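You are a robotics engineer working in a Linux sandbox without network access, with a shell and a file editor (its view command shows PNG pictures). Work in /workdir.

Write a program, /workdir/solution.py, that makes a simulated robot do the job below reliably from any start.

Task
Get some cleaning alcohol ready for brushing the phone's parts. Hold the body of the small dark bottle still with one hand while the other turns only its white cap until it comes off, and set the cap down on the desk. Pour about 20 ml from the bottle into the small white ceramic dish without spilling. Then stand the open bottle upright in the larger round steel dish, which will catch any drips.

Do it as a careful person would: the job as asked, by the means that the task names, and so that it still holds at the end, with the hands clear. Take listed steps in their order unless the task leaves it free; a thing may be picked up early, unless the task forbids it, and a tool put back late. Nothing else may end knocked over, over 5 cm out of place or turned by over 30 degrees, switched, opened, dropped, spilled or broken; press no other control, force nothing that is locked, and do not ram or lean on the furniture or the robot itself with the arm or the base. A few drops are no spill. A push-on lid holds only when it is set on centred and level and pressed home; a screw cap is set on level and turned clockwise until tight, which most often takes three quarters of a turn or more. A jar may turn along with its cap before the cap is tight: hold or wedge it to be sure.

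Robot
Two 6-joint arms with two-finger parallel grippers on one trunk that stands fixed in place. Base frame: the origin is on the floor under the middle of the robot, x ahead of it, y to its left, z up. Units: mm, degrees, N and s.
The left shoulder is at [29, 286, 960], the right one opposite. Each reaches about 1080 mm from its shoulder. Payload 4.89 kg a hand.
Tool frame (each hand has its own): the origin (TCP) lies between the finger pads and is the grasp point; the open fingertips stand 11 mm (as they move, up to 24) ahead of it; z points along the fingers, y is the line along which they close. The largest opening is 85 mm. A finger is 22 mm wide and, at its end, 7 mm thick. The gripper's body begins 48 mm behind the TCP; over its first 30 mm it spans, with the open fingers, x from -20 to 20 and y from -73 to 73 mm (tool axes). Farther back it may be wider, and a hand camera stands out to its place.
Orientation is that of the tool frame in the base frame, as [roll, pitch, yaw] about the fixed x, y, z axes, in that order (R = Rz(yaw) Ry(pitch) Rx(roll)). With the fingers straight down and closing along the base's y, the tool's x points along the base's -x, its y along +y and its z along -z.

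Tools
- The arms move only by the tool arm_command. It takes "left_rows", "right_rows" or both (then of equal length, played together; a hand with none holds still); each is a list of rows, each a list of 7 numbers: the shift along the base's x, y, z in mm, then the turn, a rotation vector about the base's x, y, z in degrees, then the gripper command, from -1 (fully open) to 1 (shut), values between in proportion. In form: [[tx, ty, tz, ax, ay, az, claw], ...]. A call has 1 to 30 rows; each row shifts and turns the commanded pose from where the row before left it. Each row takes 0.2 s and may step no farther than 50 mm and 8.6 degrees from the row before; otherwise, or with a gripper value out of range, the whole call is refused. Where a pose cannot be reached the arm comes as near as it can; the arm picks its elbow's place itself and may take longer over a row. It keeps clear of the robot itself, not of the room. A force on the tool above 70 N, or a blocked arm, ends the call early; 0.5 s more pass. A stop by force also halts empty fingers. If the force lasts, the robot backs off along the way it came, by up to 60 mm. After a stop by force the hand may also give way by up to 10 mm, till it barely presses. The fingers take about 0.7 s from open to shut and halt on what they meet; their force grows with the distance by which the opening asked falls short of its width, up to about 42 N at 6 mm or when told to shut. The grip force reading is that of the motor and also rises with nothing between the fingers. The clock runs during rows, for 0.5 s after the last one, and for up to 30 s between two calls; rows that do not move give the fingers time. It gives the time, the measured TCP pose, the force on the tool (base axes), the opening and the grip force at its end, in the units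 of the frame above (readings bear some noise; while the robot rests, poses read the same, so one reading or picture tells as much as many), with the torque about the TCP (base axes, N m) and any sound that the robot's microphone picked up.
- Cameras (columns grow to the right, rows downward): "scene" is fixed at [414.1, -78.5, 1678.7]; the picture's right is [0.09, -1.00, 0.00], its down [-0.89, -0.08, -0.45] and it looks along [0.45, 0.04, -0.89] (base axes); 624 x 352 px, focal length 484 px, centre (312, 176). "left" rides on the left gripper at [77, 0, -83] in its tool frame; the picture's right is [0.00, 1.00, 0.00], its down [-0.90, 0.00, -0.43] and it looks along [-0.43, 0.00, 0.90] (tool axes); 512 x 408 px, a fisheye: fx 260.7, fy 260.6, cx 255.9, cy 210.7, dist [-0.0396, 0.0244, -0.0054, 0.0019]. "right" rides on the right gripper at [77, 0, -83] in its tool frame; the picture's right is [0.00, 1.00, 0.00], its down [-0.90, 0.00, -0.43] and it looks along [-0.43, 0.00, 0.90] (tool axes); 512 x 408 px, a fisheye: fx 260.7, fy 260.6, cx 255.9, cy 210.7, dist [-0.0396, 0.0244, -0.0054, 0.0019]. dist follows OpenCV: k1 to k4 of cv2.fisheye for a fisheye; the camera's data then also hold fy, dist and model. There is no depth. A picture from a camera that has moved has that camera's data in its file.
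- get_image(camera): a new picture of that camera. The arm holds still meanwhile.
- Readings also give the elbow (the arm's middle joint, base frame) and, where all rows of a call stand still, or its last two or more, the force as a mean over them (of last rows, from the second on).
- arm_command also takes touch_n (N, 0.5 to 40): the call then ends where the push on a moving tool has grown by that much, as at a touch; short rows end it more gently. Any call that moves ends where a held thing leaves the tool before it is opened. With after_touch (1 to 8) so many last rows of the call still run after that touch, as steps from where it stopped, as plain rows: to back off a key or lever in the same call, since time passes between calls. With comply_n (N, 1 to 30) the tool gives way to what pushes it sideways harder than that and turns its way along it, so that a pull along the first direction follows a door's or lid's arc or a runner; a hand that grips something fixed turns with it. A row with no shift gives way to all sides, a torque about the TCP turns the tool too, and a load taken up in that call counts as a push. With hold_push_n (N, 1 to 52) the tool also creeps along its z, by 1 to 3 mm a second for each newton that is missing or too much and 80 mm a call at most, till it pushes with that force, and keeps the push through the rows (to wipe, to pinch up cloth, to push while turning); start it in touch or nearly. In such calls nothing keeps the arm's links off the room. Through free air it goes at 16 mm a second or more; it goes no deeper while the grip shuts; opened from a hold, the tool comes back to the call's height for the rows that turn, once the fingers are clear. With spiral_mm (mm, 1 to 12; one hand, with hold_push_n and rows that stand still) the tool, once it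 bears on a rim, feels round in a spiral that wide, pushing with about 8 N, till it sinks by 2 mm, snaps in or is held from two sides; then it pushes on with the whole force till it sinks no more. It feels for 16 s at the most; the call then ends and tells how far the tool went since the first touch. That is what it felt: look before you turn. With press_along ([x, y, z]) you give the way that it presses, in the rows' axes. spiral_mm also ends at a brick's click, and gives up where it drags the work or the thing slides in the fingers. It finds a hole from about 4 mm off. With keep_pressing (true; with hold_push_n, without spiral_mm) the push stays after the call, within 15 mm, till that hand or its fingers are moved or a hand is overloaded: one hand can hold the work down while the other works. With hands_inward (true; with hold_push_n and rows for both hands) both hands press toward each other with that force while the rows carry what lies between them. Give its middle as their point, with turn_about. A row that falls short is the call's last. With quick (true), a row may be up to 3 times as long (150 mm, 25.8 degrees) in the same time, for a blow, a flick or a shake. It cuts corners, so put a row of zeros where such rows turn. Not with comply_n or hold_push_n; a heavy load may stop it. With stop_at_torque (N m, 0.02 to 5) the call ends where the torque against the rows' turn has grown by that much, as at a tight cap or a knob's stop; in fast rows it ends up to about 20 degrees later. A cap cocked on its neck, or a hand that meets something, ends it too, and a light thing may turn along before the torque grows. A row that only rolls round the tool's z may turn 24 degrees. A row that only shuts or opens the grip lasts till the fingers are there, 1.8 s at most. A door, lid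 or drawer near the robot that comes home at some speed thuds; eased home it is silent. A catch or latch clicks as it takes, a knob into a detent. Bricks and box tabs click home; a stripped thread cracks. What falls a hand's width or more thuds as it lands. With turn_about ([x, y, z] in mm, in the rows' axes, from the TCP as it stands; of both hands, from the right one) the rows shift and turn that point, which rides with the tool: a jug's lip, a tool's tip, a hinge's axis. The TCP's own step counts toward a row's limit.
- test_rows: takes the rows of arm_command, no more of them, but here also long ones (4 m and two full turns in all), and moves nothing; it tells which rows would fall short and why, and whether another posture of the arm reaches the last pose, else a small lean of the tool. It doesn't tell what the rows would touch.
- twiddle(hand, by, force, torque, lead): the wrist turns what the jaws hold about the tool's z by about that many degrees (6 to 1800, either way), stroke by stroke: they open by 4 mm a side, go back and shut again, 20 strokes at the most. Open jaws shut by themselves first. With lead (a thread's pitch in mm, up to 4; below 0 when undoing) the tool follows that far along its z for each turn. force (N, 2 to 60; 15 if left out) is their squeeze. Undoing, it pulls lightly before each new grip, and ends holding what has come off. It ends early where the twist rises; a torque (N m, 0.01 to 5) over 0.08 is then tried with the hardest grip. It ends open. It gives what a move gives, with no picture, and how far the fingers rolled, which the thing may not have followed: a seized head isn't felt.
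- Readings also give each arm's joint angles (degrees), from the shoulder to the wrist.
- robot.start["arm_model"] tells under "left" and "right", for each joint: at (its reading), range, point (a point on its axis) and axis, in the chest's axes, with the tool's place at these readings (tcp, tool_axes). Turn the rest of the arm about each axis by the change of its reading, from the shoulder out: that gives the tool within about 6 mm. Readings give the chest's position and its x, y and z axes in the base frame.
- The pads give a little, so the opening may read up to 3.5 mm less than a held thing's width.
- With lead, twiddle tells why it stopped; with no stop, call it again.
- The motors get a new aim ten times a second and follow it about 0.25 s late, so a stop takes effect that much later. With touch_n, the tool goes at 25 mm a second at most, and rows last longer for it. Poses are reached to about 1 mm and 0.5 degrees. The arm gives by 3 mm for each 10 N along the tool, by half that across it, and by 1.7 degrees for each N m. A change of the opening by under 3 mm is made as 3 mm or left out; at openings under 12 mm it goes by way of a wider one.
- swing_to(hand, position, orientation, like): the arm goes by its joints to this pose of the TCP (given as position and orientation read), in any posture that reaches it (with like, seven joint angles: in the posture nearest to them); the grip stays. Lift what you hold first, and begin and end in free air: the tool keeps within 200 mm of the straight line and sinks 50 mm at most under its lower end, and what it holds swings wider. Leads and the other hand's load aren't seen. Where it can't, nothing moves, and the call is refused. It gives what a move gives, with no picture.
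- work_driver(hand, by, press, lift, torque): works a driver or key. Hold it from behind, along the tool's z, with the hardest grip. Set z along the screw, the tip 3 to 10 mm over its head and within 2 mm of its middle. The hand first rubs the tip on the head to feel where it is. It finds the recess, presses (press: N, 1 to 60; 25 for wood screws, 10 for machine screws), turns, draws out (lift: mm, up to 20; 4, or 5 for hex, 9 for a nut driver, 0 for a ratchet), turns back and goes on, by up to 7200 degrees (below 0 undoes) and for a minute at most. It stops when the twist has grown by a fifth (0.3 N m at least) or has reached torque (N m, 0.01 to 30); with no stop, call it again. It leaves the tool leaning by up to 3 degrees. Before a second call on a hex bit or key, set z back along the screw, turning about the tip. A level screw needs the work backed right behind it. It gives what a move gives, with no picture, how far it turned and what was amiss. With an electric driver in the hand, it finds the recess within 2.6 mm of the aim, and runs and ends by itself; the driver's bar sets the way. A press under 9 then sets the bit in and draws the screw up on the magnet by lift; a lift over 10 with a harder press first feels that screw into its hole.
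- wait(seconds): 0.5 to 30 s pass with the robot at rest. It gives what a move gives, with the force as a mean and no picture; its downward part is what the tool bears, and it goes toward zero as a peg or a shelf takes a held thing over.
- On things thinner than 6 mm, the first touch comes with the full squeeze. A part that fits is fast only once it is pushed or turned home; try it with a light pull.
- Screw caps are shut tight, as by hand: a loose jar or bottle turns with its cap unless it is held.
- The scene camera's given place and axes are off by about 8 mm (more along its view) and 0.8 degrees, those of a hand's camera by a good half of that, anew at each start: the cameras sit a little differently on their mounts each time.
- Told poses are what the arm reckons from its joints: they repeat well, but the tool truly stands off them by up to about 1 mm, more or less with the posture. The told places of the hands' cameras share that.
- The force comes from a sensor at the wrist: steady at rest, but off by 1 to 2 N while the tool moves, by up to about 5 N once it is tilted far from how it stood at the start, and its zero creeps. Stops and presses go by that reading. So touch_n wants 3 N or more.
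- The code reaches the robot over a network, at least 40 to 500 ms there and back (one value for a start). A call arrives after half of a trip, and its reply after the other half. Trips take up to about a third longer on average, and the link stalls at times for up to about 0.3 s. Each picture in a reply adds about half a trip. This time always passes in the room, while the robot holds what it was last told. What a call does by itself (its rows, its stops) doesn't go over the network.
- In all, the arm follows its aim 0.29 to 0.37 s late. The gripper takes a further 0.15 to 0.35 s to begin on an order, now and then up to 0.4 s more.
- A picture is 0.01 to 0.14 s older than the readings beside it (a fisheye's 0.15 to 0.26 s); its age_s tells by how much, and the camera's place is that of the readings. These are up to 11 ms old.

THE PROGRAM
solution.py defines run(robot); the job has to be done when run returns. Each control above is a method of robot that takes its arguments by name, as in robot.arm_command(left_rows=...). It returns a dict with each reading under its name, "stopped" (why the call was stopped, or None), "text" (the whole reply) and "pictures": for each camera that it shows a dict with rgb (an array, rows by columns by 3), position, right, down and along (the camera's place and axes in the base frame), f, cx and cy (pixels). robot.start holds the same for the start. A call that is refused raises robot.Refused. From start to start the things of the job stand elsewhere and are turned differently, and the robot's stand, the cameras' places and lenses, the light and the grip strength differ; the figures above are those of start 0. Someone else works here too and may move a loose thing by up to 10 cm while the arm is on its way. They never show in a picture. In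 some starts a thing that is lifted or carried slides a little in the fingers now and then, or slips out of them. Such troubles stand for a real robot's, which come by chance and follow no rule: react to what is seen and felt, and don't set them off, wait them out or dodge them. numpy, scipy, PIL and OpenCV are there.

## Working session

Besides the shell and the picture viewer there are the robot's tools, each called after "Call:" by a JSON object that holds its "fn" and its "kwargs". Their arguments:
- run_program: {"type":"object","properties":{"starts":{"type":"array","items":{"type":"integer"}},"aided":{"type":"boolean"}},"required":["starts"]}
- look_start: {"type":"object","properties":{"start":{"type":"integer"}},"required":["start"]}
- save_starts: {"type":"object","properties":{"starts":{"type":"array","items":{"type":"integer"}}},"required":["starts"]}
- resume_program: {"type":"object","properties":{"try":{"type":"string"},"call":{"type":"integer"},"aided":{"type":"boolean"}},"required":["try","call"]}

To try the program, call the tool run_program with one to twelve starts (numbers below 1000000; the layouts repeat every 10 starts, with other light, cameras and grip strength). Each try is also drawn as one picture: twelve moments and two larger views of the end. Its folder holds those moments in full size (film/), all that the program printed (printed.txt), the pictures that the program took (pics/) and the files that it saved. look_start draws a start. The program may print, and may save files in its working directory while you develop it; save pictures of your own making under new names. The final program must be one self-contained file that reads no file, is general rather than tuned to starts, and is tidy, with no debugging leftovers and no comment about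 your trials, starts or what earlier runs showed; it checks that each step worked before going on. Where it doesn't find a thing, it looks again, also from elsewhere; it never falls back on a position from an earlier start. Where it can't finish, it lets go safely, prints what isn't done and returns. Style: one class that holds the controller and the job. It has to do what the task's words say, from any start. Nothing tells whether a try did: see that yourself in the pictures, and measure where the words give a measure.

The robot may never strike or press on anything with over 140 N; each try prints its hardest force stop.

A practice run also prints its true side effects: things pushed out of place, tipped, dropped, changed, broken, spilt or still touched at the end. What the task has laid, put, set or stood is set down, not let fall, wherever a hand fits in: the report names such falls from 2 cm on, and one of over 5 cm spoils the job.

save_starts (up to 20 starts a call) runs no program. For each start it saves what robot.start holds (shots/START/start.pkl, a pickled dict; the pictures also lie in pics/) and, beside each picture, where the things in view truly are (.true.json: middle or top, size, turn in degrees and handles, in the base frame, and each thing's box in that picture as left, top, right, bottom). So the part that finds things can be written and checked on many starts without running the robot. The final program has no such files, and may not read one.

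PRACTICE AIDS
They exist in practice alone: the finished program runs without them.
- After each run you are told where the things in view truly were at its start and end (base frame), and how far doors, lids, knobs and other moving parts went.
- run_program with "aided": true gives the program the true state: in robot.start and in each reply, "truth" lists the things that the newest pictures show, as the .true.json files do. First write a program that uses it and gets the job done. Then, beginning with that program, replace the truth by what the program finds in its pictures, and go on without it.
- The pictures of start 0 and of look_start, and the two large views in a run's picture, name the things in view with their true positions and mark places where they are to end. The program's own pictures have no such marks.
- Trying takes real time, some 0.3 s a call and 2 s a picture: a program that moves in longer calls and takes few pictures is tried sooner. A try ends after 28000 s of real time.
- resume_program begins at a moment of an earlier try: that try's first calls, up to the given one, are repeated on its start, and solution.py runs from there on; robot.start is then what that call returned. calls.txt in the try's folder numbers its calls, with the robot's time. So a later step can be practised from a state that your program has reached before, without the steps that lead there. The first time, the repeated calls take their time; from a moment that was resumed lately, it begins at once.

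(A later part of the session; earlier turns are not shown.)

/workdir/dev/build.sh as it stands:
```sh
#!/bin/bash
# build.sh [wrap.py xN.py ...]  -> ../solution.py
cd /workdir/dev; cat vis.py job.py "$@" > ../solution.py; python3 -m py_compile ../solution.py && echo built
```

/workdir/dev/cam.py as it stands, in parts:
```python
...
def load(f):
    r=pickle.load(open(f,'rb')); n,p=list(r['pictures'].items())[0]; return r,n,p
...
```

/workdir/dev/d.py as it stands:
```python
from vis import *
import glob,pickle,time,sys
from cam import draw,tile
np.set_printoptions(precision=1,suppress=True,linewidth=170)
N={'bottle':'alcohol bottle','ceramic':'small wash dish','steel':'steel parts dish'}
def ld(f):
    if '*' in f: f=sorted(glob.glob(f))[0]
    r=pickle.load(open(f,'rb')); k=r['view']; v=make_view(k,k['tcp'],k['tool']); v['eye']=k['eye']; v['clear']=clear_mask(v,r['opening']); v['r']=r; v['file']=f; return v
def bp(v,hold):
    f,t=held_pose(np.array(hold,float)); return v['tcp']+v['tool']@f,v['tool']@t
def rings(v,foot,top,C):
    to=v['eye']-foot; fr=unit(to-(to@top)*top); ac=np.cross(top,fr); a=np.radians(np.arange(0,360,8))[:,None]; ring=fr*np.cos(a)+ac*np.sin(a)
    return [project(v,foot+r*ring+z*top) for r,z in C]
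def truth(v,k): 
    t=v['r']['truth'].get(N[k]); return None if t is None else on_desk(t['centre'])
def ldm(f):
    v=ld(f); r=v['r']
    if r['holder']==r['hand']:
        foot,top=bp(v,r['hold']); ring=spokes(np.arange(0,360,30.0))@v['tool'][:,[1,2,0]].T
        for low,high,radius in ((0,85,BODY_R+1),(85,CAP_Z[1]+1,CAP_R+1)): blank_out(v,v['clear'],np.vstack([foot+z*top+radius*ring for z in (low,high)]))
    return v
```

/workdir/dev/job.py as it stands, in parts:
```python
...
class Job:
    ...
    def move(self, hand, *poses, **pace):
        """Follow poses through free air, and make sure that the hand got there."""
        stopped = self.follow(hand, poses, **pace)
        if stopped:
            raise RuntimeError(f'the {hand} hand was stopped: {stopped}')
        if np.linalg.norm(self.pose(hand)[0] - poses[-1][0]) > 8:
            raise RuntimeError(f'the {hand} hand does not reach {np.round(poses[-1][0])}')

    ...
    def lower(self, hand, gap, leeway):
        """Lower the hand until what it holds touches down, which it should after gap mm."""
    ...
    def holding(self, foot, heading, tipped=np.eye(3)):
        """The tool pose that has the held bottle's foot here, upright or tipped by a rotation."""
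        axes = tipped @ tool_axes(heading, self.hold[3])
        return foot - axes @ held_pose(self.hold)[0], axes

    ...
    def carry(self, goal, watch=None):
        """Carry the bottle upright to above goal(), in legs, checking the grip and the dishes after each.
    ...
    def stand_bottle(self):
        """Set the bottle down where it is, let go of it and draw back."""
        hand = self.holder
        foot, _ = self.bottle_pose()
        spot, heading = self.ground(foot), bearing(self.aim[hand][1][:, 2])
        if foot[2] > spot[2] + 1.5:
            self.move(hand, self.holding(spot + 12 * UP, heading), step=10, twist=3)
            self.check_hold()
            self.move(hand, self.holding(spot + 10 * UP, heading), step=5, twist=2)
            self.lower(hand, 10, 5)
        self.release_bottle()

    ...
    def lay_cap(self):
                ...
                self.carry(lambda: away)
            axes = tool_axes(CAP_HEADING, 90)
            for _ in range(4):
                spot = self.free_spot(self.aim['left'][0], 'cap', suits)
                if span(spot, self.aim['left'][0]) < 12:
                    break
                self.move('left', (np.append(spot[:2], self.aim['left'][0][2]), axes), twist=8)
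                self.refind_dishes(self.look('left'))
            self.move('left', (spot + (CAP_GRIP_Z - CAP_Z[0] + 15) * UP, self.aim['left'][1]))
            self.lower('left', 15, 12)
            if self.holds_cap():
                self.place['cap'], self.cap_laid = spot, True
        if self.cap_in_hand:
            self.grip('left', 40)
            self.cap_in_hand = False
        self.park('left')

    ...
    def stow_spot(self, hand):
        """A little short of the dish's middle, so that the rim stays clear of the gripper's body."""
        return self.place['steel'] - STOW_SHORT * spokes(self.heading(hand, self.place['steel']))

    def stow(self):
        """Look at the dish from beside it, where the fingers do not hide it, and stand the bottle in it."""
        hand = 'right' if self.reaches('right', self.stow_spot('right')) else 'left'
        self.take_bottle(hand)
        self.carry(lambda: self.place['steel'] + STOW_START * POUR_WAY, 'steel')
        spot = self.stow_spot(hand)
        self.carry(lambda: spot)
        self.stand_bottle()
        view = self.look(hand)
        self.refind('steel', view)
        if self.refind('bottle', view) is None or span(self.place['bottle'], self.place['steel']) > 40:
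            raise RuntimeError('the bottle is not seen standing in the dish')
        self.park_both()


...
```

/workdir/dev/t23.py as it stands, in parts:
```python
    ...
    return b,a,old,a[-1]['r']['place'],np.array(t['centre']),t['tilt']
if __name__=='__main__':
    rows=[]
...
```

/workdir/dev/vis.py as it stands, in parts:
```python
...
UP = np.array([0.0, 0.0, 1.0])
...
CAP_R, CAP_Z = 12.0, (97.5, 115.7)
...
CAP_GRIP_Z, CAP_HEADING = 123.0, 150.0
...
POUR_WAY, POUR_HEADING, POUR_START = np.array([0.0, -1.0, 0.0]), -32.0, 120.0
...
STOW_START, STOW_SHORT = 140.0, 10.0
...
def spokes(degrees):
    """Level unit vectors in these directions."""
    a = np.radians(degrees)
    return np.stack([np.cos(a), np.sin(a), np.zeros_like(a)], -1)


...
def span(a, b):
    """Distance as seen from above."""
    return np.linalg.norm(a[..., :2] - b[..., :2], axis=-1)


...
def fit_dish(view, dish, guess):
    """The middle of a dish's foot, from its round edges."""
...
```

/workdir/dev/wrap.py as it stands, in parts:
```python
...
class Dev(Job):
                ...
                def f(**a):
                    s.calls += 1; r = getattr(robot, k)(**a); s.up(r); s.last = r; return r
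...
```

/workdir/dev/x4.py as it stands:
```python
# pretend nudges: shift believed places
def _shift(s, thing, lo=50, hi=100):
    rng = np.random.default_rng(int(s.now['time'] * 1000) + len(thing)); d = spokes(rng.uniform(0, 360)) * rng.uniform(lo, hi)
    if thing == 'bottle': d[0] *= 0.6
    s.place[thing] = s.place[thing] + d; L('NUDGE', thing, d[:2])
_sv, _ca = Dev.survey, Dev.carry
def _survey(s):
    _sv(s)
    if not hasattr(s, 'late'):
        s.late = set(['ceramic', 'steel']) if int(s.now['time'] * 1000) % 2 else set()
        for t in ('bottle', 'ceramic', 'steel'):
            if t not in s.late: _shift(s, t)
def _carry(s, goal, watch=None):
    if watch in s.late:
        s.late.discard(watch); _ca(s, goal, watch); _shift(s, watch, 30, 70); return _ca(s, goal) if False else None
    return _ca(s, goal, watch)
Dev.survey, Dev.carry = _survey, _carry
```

```bash
cd /workdir/dev; python3 - <<'E'
j=open('job.py').read()
def sub(s,a,b):
    assert s.count(a)==1,(s.count(a),a); return s.replace(a,b)
j=sub(j,"self.move(hand, self.holding(spot + 12 * UP, heading), step=10, twist=3)","self.move(hand, self.holding(spot + 12 * UP, heading), step=5, twist=2, touch_n=6)")
j=sub(j,'''            self.move('left', (spot + (CAP_GRIP_Z - CAP_Z[0] + 15) * UP, self.aim['left'][1]))
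            self.lower('left', 15, 12)
''','''            self.move('left', (spot + (CAP_GRIP_Z - CAP_Z[0] + 48) * UP, self.aim['left'][1]))
            self.lower('left', 48, 12)
''')
j=sub(j,'''        self.carry(lambda: self.place['steel'] + STOW_START * POUR_WAY, 'steel')
        spot = self.stow_spot(hand)
        self.carry(lambda: spot)
        self.stand_bottle()
''','''        self.carry(lambda: self.place['steel'] + STOW_START * POUR_WAY, 'steel')
        spot = self.stow_spot(hand)
        self.carry(lambda: spot)
        if span(spot, self.stow_spot(hand)) > 20:
            raise RuntimeError('the steel dish has been moved')
        self.stand_bottle()
''')
open('job.py','w').write(j)
x=open('x4.py').read().replace(" if int(s.now['time'] * 1000) % 2 else set()","").replace("if t not in s.late: _shift(s, t)","pass"); open('x4.py','w').write(x)
E
./build.sh wrap.py x4.py
```

```text
built
```

Call:
{"fn": "run_program", "kwargs": {"starts": [130,132,133,135,137], "aided": true}}

```text
start 130: the program ran to its end; ended at 334 s after 176 calls; force stops 0; side effects: none; picture: runs/019_start130/film.png
truly, at the start (base frame, mm): alcohol bottle middle [841.0, -53.0, 806.0], turned 113.0 degrees; small wash dish middle [782.0, -264.0, 765.0], turned -15.0 degrees; steel parts dish middle [825.0, 181.0, 771.0], turned 18.0 degrees; bottle cap middle [841.0, -53.0, 857.0], turned 113.0 degrees
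truly, at the end (base frame, mm): alcohol bottle middle [818.0, 174.0, 820.0], turned 123.0 degrees; small wash dish middle [782.0, -264.0, 765.0], turned -15.0 degrees; steel parts dish middle [825.0, 180.0, 771.0], turned 17.0 degrees; new phone battery middle [850.0, -650.0, 753.0], turned -78.0 degrees
truly, parts that move: curved tweezers leg turns from 0 (shut) to 6 (open) degrees: -0 at the start, -0 to -0 on the way, -0 at the end; screwdriver swivel turns from 0 (shut) to 360 (open) degrees: 0 at the start, 0 to 0 on the way, 0 at the end; long volume key slides from 0 (shut) to 1 (open) mm: -0 at the start, -0 to -0 on the way, -0 at the end; phone power key slides from 0 (shut) to 1 (open) mm: -0 at the start, -0 to -0 on the way, -0 at the end; charger switch slides from 0 (shut) to 14 (open) mm: 0 at the start, 0 to 0 on the way, 0 at the end; straight tweezers leg turns from 0 (shut) to 8 (open) degrees: -0 at the start, -0 to -0 on the way, -0 at the end
Done: taking the cap off
Done: setting the cap down
Trouble in pouring 20 ml into the ceramic dish: the bottle has slid too far in the fingers
The level has sunk by 19.4 ml.
Done: pouring 20 ml into the ceramic dish
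Trouble in standing the bottle in the steel dish: the bottle is not seen standing in the dish
Done: standing the bottle in the steel dish

start 132: the program ran to its end; ended at 233 s after 135 calls; force stops 0; side effects: none; picture: runs/019_start132/film.png
truly, at the start (base frame, mm): alcohol bottle middle [762.0, -42.0, 806.0], turned -130.0 degrees; small wash dish middle [826.0, -213.0, 765.0], turned 60.0 degrees; steel parts dish middle [819.0, 242.0, 771.0], turned -75.0 degrees; bottle cap middle [762.0, -42.0, 857.0], turned -130.0 degrees; metal spudger middle [981.0, -280.0, 754.0], turned -158.0 degrees; curved tweezers middle [971.0, -330.0, 758.0], turned 138.0 degrees; curved tweezers leg middle [980.0, -329.0, 756.0], turned to -0.0 degrees (shut 0.0, open 6.0); old phone battery middle [970.0, 200.0, 753.0], turned -16.0 degrees; speaker module middle [971.0, 165.0, 757.0], turned 26.0 degrees; blue double brush middle [988.0, -253.0, 759.0], turned -63.0 degrees; black board cover middle [954.0, 130.0, 752.0], turned 159.0 degrees; charger switch middle [975.0, -499.0, 770.0], slid to 0.0 (shut 0.0, open 14.0); opened phone middle [962.0, -107.0, 753.0], turned -82.0 degrees
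truly, at the end (base frame, mm): alcohol bottle middle [843.0, 222.0, 820.0], turned -174.0 degrees; small wash dish middle [826.0, -213.0, 765.0], turned 60.0 degrees; steel parts dish middle [819.0, 242.0, 771.0], turned -75.0 degrees; bottle cap middle [808.0, 114.0, 759.0], turned 50.0 degrees; new phone battery middle [850.0, -650.0, 753.0], turned -78.0 degrees
truly, parts that move: curved tweezers leg turns from 0 (shut) to 6 (open) degrees: -0 at the start, -0 to -0 on the way, -0 at the end; charger switch slides from 0 (shut) to 14 (open) mm: 0 at the start, 0 to 0 on the way, 0 at the end; screwdriver swivel turns from 0 (shut) to 360 (open) degrees: 0 at the start, 0 to 0 on the way, 0 at the end; long volume key slides from 0 (shut) to 1 (open) mm: -0 at the start, -0 to -0 on the way, -0 at the end; phone power key slides from 0 (shut) to 1 (open) mm: -0 at the start, -0 to -0 on the way, -0 at the end
Done: taking the cap off
Done: setting the cap down
Trouble in pouring 20 ml into the ceramic dish: the bottle has slid too far in the fingers
The level has sunk by 20.7 ml.
Done: pouring 20 ml into the ceramic dish
Done: standing the bottle in the steel dish

start 133: the program ran to its end; ended at 305 s after 161 calls; force stops 0; side effects: none; picture: runs/019_start133/film.png
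truly, at the start (base frame, mm): alcohol bottle middle [841.0, -153.0, 806.0], turned -39.0 degrees; small wash dish middle [858.0, -343.0, 765.0], turned 96.0 degrees; steel parts dish middle [871.0, 64.0, 771.0], turned 112.0 degrees; bottle cap middle [841.0, -153.0, 857.0], turned -39.0 degrees
truly, at the end (base frame, mm): alcohol bottle middle [859.0, 24.0, 820.0], turned -9.0 degrees; small wash dish middle [872.0, -353.0, 765.0], turned 99.0 degrees; steel parts dish middle [870.0, 64.0, 771.0], turned 115.0 degrees; bottle cap middle [872.0, 190.0, 759.0], turned 150.0 degrees
truly, parts that move: curved tweezers leg turns from 0 (shut) to 6 (open) degrees: -0 at the start, -0 to -0 on the way, -0 at the end; screwdriver swivel turns from 0 (shut) to 360 (open) degrees: 0 at the start, 0 to 0 on the way, 0 at the end; long volume key slides from 0 (shut) to 1 (open) mm: -0 at the start, -0 to -0 on the way, -0 at the end; phone power key slides from 0 (shut) to 1 (open) mm: -0 at the start, -0 to -0 on the way, -0 at the end; charger switch slides from 0 (shut) to 14 (open) mm: 0 at the start, 0 to 0 on the way, 0 at the end; straight tweezers leg turns from 0 (shut) to 8 (open) degrees: -0 at the start, -0 to -0 on the way, -0 at the end; broad tweezers leg turns from 0 (shut) to 4 (open) degrees: -0 at the start, -0 to -0 on the way, -0 at the end
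Done: taking the cap off
Done: setting the cap down
Trouble in pouring 20 ml into the ceramic dish: the ceramic dish is not under the lip
The level has sunk by 20.0 ml.
Done: pouring 20 ml into the ceramic dish
Done: standing the bottle in the steel dish

start 135: the program ran to its end; ended at 364 s after 199 calls; force stops 0; side effects: none; picture: runs/019_start135/film.png
truly, at the start (base frame, mm): alcohol bottle middle [820.0, 22.0, 806.0], turned -78.0 degrees; small wash dish middle [751.0, -277.0, 765.0], turned 71.0 degrees; steel parts dish middle [776.0, 228.0, 771.0], turned 84.0 degrees; bottle cap middle [820.0, 22.0, 857.0], turned -78.0 degrees; metal spudger middle [931.0, -330.0, 754.0], turned -158.0 degrees; blue double brush middle [938.0, -303.0, 759.0], turned -63.0 degrees; opened phone middle [912.0, -157.0, 753.0], turned -82.0 degrees; curved tweezers middle [921.0, -380.0, 758.0], turned 138.0 degrees; curved tweezers leg middle [930.0, -379.0, 756.0], turned to -0.0 degrees (shut 0.0, open 6.0)
truly, at the end (base frame, mm): alcohol bottle middle [779.0, 257.0, 820.0], turned -61.0 degrees; small wash dish middle [751.0, -277.0, 765.0], turned 71.0 degrees; steel parts dish middle [776.0, 228.0, 771.0], turned 84.0 degrees; bottle cap middle [737.0, 109.0, 759.0], turned 102.0 degrees; curved tweezers middle [921.0, -380.0, 758.0], turned 138.0 degrees; curved tweezers leg middle [930.0, -379.0, 756.0], turned to -0.0 degrees (shut 0.0, open 6.0); metal spudger middle [931.0, -330.0, 754.0], turned -158.0 degrees; charger switch middle [925.0, -549.0, 770.0], slid to 0.0 (shut 0.0, open 14.0); blue double brush middle [938.0, -303.0, 759.0], turned -63.0 degrees
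truly, parts that move: curved tweezers leg turns from 0 (shut) to 6 (open) degrees: -0 at the start, -0 to -0 on the way, -0 at the end; charger switch slides from 0 (shut) to 14 (open) mm: 0 at the start, 0 to 0 on the way, 0 at the end; screwdriver swivel turns from 0 (shut) to 360 (open) degrees: 0 at the start, 0 to 0 on the way, 0 at the end; long volume key slides from 0 (shut) to 1 (open) mm: -0 at the start, -0 to -0 on the way, -0 at the end; phone power key slides from 0 (shut) to 1 (open) mm: -0 at the start, -0 to -0 on the way, -0 at the end; straight tweezers leg turns from 0 (shut) to 8 (open) degrees: -0 at the start, -0 to -0 on the way, -0 at the end
Done: taking the cap off
Done: setting the cap down
Trouble in pouring 20 ml into the ceramic dish: the ceramic dish is not under the lip
Trouble in pouring 20 ml into the ceramic dish: the bottle has slid too far in the fingers
The level has sunk by 19.0 ml.
Done: pouring 20 ml into the ceramic dish
Done: standing the bottle in the steel dish

start 137: the program ran to its end; ended at 727 s after 394 calls; force stops 0; side effects: none; picture: runs/019_start137/film.png
truly, at the start (base frame, mm): alcohol bottle middle [902.0, 218.0, 806.0], turned 113.0 degrees; small wash dish middle [882.0, -239.0, 765.0], turned 100.0 degrees; steel parts dish middle [866.0, 340.0, 771.0], turned 82.0 degrees
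truly, at the end (base frame, mm): alcohol bottle middle [912.0, 309.0, 820.0], turned 122.0 degrees; small wash dish middle [882.0, -239.0, 765.0], turned 100.0 degrees; steel parts dish middle [882.0, 338.0, 771.0], turned 82.0 degrees; bottle cap middle [853.0, 183.0, 759.0], turned 101.0 degrees
truly, parts that move: screwdriver swivel turns from 0 (shut) to 360 (open) degrees: 0 at the start, 0 to 0 on the way, 0 at the end; long volume key slides from 0 (shut) to 1 (open) mm: -0 at the start, -0 to -0 on the way, -0 at the end; phone power key slides from 0 (shut) to 1 (open) mm: -0 at the start, -0 to -0 on the way, -0 at the end; curved tweezers leg turns from 0 (shut) to 6 (open) degrees: -0 at the start, -0 to -0 on the way, -0 at the end; straight tweezers leg turns from 0 (shut) to 8 (open) degrees: -0 at the start, -0 to -0 on the way, -0 at the end; broad tweezers leg turns from 0 (shut) to 4 (open) degrees: -0 at the start, -0 to -0 on the way, -0 at the end; charger switch slides from 0 (shut) to 14 (open) mm: 0 at the start, 0 to 0 on the way, 0 at the end
Done: taking the cap off
Done: setting the cap down
Trouble in pouring 20 ml into the ceramic dish: the ceramic dish is not under the lip
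Trouble in pouring 20 ml into the ceramic dish: the ceramic dish is not where it was
The level has sunk by 18.9 ml.
Done: pouring 20 ml into the ceramic dish
Trouble in standing the bottle in the steel dish: the bottle is not seen standing in the dish
Trouble in standing the bottle in the steel dish: could not close in on the bottle
Trouble in standing the bottle in the steel dish: could not close in on the bottle
Trouble in standing the bottle in the steel dish: could not close in on the bottle
Not done: standing the bottle in the steel dish
```

```bash
cd /workdir/runs; for d in 019_*; do echo "== $d $(grep -E 'NUDGE|^MOVED (small|steel)' $d/log.txt | tr '\n' ' ' | cut -c1-600)"; done; grep -A26 'NUDGE ceramic' 019_start130/log.txt | cut -c1-130;  grep -A26 'NUDGE ceramic' 019_start132/log.txt | grep -E 'held|rim|Runtime' | cut -c1-130; grep -A60 'NUDGE steel' 019_start137/log.txt | grep -v -E 'File|\^|~' | cut -c1-150
```

```text
== 019_start130 NUDGE steel [  1.8 -45.8] 
== 019_start132 NUDGE steel [ 29.4 -17.2] 
== 019_start133 NUDGE ceramic [-34.7 -24.1] MOVED small wash dish [858.0, -343.0, 765.0] [856.0, -337.0, 782.0] call 65 t 141.4 MOVED small wash dish [856.0, -337.0, 782.0] [872.0, -353.0, 765.0] call 68 t 148.8 NUDGE steel [ -5.7 -42.1] MOVED steel parts dish [871.0, 64.0, 771.0] [869.0, 60.0, 777.0] call 151 t 287.2 MOVED steel parts dish [868.0, 59.0, 778.0] [867.0, 55.0, 783.0] call 155 t 292.6 MOVED steel parts dish [867.0, 55.0, 783.0] [870.0, 64.0, 771.0] call 156 t 294.6 
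== 019_start135 NUDGE ceramic [12.8 48.3] NUDGE steel [13.5 35.4] 
== 019_start137 NUDGE ceramic [42.8 11.8] NUDGE steel [ 43.2 -32.8] MOVED steel parts dish [866.0, 338.0, 771.0] [882.0, 338.0, 771.0] call 270 t 526.2 
NUDGE steel [ 43.2 -32.8]
#246 t486 move/carry arm_c l [889.6 289.7 864.4] [-179.2  -79.3   -9.6] F [-2.4 -1.1  2.2] o 34.1 41.5 q [ -4  46   0  84  29 -78  -2]  
 look v064 left carry mount [-0.8  1.8 -8. ]
   held [-1.3  0.   1.5 11.2] 0.76 tilt 0.6 err [ 0.8  0.3 -1.8] true tilt 1
   fit steel [916.2 314.3] 0.09 err [ 50.2 -25.7]
   locate steel 1 None 0.00 
#249 t490 move/carry arm_c l [896.6 311.8 864.7] [-179.6  -78.9   -7.7] F [-2.6 -0.8  2. ] o 34.1 42.0 q [ -5  46   0  83  27 -77  -3]  
 look v065 left carry mount [-0.8  1.8 -8. ]
   held [-1.  -0.5  2.1 11.2] 0.72 tilt 0.2 err [ 0.7  1.  -2.2] true tilt 1
   fit steel [908.4 310. ] 0.00 err [ 42.4 -30. ]
   locate steel 1 None 0.00 
#252 t495 move/stand_bottle arm_c l [896.3 311.7 835. ] [-179.7  -78.9   -7.7] F [-2.  -0.8  2.9] o 34.1 41.9 q [ -5  49   0  83  30 -77  -3]  
 look v066 left stand_bottle mount [-0.8  1.8 -8. ]
   held [-1.2 -0.4  1.9 11. ] 0.74 tilt 0.1 err [ 1.   0.9 -1.9] true tilt 1
#255 t499 move/stand_bottle arm_c l [896.2 311.7 833.3] [-179.7  -78.9   -7.7] F [-2.1 -0.8  2.5] o 34.1 41.9 q [ -5  49   0  83  31 -77  -3]  
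#256 t501 lower/stand_bottle arm_c l [896.8 311.9 825.5] [-179.9  -78.6   -7.5] F [-0.9 -0.9  4.8] o 34.1 41.4 q [ -5  49   0  83  31 -77  -3] stopped
      TEXT left joints allow a turn about the tool's z of: [170.0, -170.0] stopped in row 6 (left hand): the force on the tool changed by as much as w
#257 t503 release_bottle/stand_bottle arm_c l [896.7 312.  825.8] [-179.8  -78.7   -7.6] F [-1.7 -0.8  5.1] o 44.9 0.0 q [ -5  49   0  83  31 -78  -3]
#258 t506 release_bottle/stand_bottle arm_c l [896.6 312.  825.7] [-179.7  -78.7   -7.7] F [-1.7 -1.2  5.5] o 84.7 0.0 q [ -5  49   0  83  31 -78  -3]
#259 t508 move/back_away arm_c l [790.  325.3 863.7] [-179.2  -79.2   -8.2] F [-2.3 -1.1  2. ] o 84.7 0.0 q [ -8  35   0 104  39 -75  -3]  
 look v067 left attempt mount [-0.8  1.8 -8. ]
   fit steel [915.6 307.5] 0.23 err [ 49.6 -30.5]
   locate steel 1 [868.1 339.1] 0.68 err [2.1 1.1]
   fit bottle [897.1 310.7] 0.62 err [2.1 2.7]
LET GO Traceback (most recent call last):
    step()
    raise RuntimeError('the bottle is not seen standing in the dish')
RuntimeError: the bottle is not seen standing in the dish

#262 t513 move/travel arm_c l [ 590.   400.  1019.8] [-179.8  -55.6    0. ] F [-1.9 -1.4  2.3] o 84.7 0.1 q [-20   0   0 112 -14 -74 -12]  
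#263 t515 grasp/take_bottle arm_c l [ 590.1  399.8 1019.7] [-179.8  -55.6    0. ] F [-2.1 -1.1  1.9] o 84.7 0.0 q [-20   0   0 112 -14 -74 -12]  
#264 t518 move/travel arm_c l [773.4 325.9 876.5] [-179.4  -80.5   -7.8] F [-2.3 -0.7  2.5] o 84.7 0.1 q [ -9  33   0 108  41 -74  -3]  
 look v068 left take_bottle mount [-0.8  1.8 -8. ]
   fit bottle [897.7 310.8] 0.61 err [2.7 2.8]
#267 t522 move/grasp arm_c l [849.1 316.4 830.8] [-179.4  -80.5   -7.8] F [-2.6 -0.7  2.3] o 84.7 0.0 q [ -6  44   0  94  39 -77  -2]  
 look v069 left take_bottle mount [-0.8  1.8 -8. ]
   fit bottle [895.2 309.9] 0.58 err [0.2 1.9]
MOVED alcohol bottle [895.0, 308.0, 820.0] [912.0, 309.0, 820.0] call 270 t 526.2
MOVED steel parts dish [866.0, 338.0, 771.0] [882.0, 338.0, 771.0] call 270 t 526.2
#270 t526 move/grasp arm_c l [895.1 309.4 822.2] [-179.3  -80.1   -7.9] F [-4.8 -0.2  3.7] o 84.7 0.1 q [ -5  50   0  84  34 -78  -2]  
 look v070 left take_bottle mount [-0.8  1.8 -8. ]
   fit bottle [906.5 304.5] 0.18 err [-5.5 -4.5]
   locate bottle 1 [924. 310.] 0.46 err [12.  1.]
#273 t531 move/back_away arm_c l [759.9 327.2 866.9] [-179.4  -80.4   -7.8] F [-2.2 -0.9  1.8] o 84.7 0.2 q [ -9  32   0 110  43 -74  -3]  
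#274 t533 move/travel arm_c l [772.3 325.1 877.4] [-179.4  -80.5   -7.8] F [-1.9 -0.9  2.8] o 84.7 0.3 q [ -8  32   0 108  41 -75  -3]  
 look v071 left take_bottle mount [-0.8  1.8 -8. ]
   fit bottle [891.7 310.4] 0.24 err [-20.3   1.4]
   locate bottle 1 [931.9 310.4] 0.61 err [19.9  1.4]
#277 t537 move/back_away arm_c l [757.3 327.1 881.3] [-179.4  -80.4   -7.8] F [-2.1 -0.9  2.3] o 84.7 0.0 q [ -9  31   0 110  41 -74  -3]  
#278 t539 move/travel arm_c l [808.8 325.4 863.3] [-179.4  -80.5   -7.8] F [-2.2 -0.8  2.2] o 84.7 0.0 q [ -8  37   0 102  39 -75  -3]  
 look v072 left take_bottle mount [-0.8  1.8 -8. ]
   fit bottle [929.5 309.6] 0.40 err [17.5  0.6]
   locate bottle 1 [929.5 309.6] 0.61 err [17.5  0.6]
#281 t544 move/grasp arm_c l [880.4 315.4 816.9] [-179.5  -80.4   -7.8] F [-2.5 -0.8  2.8] o 84.7 0.0 q [ -6  49   0  88  37 -77  -2]  
 look v073 left take_bottle mount [-0.8  1.8 -8. ]
   fit bottle [928.8 309.1] 0.29 err [16.8  0.1]
   locate bottle 1 [928.8 309.1] 0.50 err [16.8  0.1]
#284 t548 move/back_away arm_c l [792.3 325.8 845.6] [-179.4  -80.4   -7.8] F [-2.2 -0.7  2.2] o 84.7 0.1 q [ -8  38   0 105  43 -75  -3]  
```

```bash
cd /workdir/runs; grep -H -E '^MOVED (small|steel|alcohol)' 00*/log.txt 01[0-8]*/log.txt 2>/dev/null | cut -c1-170 | head; cd ../dev; cat > t25.py <<'E'
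from d import *
from multiprocessing import Pool
import re
def one(f):
    v=ldm(f); r=v['r']; out=[]
    for dish in ('ceramic','steel'):
        T=truth(v,dish)
        if T is None or r['holder']!=r['hand']: continue
        foot,top=bp(v,r['hold']); tilt=np.degrees(np.arccos(min(1,top[2])))
        if dish=='ceramic' and 'gauge' not in f or dish=='steel' and span(foot,T)>100: continue
        p,q=fit_dish(v,dish,T); rng=np.random.default_rng(r['calls']); wrong=[]
        for d in (20,30,45,60,80):
            g=T+d*spokes(rng.uniform(0,360)); pw,qw=fit_dish(v,dish,g); wrong.append(qw if span(pw,g)<10 else 0)
        out.append((dish,f[14:],tilt,span(foot,T),foot[2]-750,q,(p-T)[:2],wrong))
    return out
if __name__=='__main__':
    fs=[f for f in sorted(glob.glob('/workdir/runs/01[3478]_*/v*.pkl')) if re.search('gauge|carry|stand_b',f)]
    R=sum(Pool(2).map(one,fs,10),[]); pickle.dump(R,open('t25.pkl','wb'))
    def rep(name,S):
        if not S: return
        q=[r[5] for r in S]; e=np.array([np.linalg.norm(r[6]) for r in S]); w=np.array([r[7] for r in S])
        print(name,len(S),'q',np.round(np.percentile(q,[0,5,25,50]),2).tolist(),'err',np.percentile(e,[50,95,100]),'wrong 90/max',np.round(np.percentile(w,90,axis=0),2).tolist(),np.round(w.max(0),2).tolist())
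    for lo,hi in ((15,33),(33,50),(50,70)): rep(f'ceramic {lo}',[r for r in R if r[0]=='ceramic' and lo<r[2]<hi])
    rep('steel above',[r for r in R if r[0]=='steel' and r[3]<20 and r[4]>40]); rep('steel low',[r for r in R if r[0]=='steel' and r[3]<20 and r[4]<40]); rep('steel half',[r for r in R if r[0]=='steel' and 20<r[3]])
E
python3 t25.py
```

```text
ceramic 15 104 q [0.48, 0.54, 0.58, 0.61] err [1.3 2.4 3.6] wrong 90/max [0.09, 0.07, 0.08, 0.14, 0.1] [0.14, 0.13, 0.13, 0.23, 0.15]
ceramic 33 103 q [0.38, 0.46, 0.5, 0.54] err [1.3 2.5 3.4] wrong 90/max [0.1, 0.08, 0.08, 0.07, 0.1] [0.12, 0.13, 0.15, 0.13, 0.16]
ceramic 50 33 q [0.41, 0.43, 0.48, 0.5] err [1.7 2.5 3.8] wrong 90/max [0.09, 0.08, 0.06, 0.06, 0.09] [0.14, 0.12, 0.1, 0.08, 0.13]
steel above 26 q [0.0, 0.0, 0.0, 0.02] err [ 3.  12.2 18. ] wrong 90/max [0.11, 0.12, 0.1, 0.16, 0.12] [0.13, 0.14, 0.2, 0.26, 0.25]
steel low 26 q [0.17, 0.18, 0.2, 0.23] err [2.1 6.3 7. ] wrong 90/max [0.15, 0.17, 0.17, 0.16, 0.21] [0.18, 0.19, 0.24, 0.2, 0.25]
steel half 27 q [0.04, 0.14, 0.2, 0.28] err [ 3.7  9.2 12.8] wrong 90/max [0.14, 0.16, 0.15, 0.15, 0.17] [0.2, 0.22, 0.18, 0.16, 0.2]
```

```bash
cd /workdir/runs; ls -d *start30; for d in *start30; do echo == $d; grep -n -E 'steel|^#' $d/log.txt 2>/dev/null | grep -B1 -E 'steel' | cut -c1-140 | head -24; done; cd ../dev; python3 - <<'E'
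import glob,pickle
for d in sorted(glob.glob('/workdir/runs/*start30')):
    last=None
    for f in sorted(glob.glob(d+'/v*.pkl')):
        r=pickle.load(open(f,'rb')); t=r.get('truth',{}).get('steel parts dish')
        c=t and t['centre']
        if c!=last: print(f[14:],r.get('time'),c); last=c
E
```

```text
008_start30
009_start30
010_start30
011_start30
== 008_start30
== 009_start30
6:#7 t14 move/travel arm_c r [620.1 -29.4 979.1] [179.8 -54.8  20.1] F [-0.5 -1.2  0.7] o 85.1 0.1 q [ 25  24   0  88 -13 -94   3]  
10:   locate steel 2 [827.2 184.2] 0.59 err [2.2 3.2]
== 010_start30
6:#7 t14 move/travel arm_c r [620.9 -30.1 980. ] [179.6 -54.6  20.2] F [-0.1 -1.2  0.8] o 85.1 0.1 q [ 25  24   0  88 -13 -94   3]  
10:   locate steel 2 [825.9 183.1] 0.60 err [0.9 2.1]
--
39:#36 t83 move/carry arm_c r [ 790.  -120.8  822.1] [178.5 -79.   23.8] F [-0.1  0.3  0.7] o 34.3 31.5 q [  8  45   0  95  38 -76  -3]  
44:   fit steel [825.  185.1] 0.68 err [0.  4.1]
== 011_start30
6:#7 t14 move/travel arm_c r [619.6 -29.5 979.2] [179.7 -54.9  20.1] F [-0.4 -1.3  0.2] o 85.1 0.1 q [ 25  24   0  89 -13 -94   3]  
10:   locate steel 2 [828.  183.9] 0.60 err [3.  2.9]
--
39:#36 t85 move/carry arm_c r [ 793.  -126.2  820.6] [-179.7  -79.5  -28.8] F [ 1.5 -2.1  0.6] o 34.3 31.9 q [  26   58    0   67   18 -143 
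43:   fit steel [828.  183.9] 0.00 err [-26.   48.9]
44:   locate steel 1 None 0.00 
45:#39 t88 move/carry arm_c r [ 782.8 -142.8  820.6] [-179.6  -79.6  -29.8] F [ 0.6 -1.5  0.7] o 34.3 32.0 q [  26   56    0   71   20 -144 
49:   fit steel [828.  183.9] 0.00 err [-26.   48.9]
50:   locate steel 1 None 0.00 
--
236:#202 t354 move/carry arm_c r [792.3 -54.5 820.8] [178.4 -78.9  32.8] F [0.3 0.  1.6] o 33.7 32.0 q [ 11  48   0  88  34 -70  -4]  
241:   fit steel [818.9 193.6] 0.36 err [-35.1  58.6]
242:   locate steel 1 [852.2 138. ] 0.52 err [-1.8  3. ]
243:#205 t358 move/carry arm_c r [816.1  31.4 838.8] [178.6 -78.9  32.2] F [0.5 0.  1.4] o 33.7 31.9 q [ 19  52   0  75  26 -78  -3]  
248:   fit steel [853.  138.1] 0.58 err [-1.   3.1]
249:#208 t362 move/carry arm_c r [839.5 117.9 862.1] [179.1 -78.6  35.7] F [-0.3 -0.4  1.6] o 33.7 31.6 q [ 24  59   0  57  14 -79  -2]  
254:   fit steel [855.9 136. ] 0.12 err [1.9 1. ]
255:   locate steel 1 [831.8 247. ] 0.30 err [-22.2 112. ]
256:#211 t365 move/carry arm_c r [843.8 131.4 862.5] [177.9 -79.1  37.3] F [0.2 0.4 1.2] o 33.3 31.8 q [ 24  61   0  54  13 -80  -2]  
261:   fit steel [869.1 135. ] 0.15 err [15.1  0. ]
262:   locate steel 1 [832.5 249.5] 0.28 err [-21.5 114.5]
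268:    raise RuntimeError('the steel dish is not seen')
269:RuntimeError: the steel dish is not seen
--
009_start30/v001_r_attempt.pkl 10.6 [825.0, 181.0, 771.0]
010_start30/v001_r_attempt.pkl 10.6 [825.0, 181.0, 771.0]
011_start30/v001_r_attempt.pkl 10.6 [825.0, 181.0, 771.0]
011_start30/v008_r_check_grip.pkl 85.7 [854.0, 135.0, 771.0]
```

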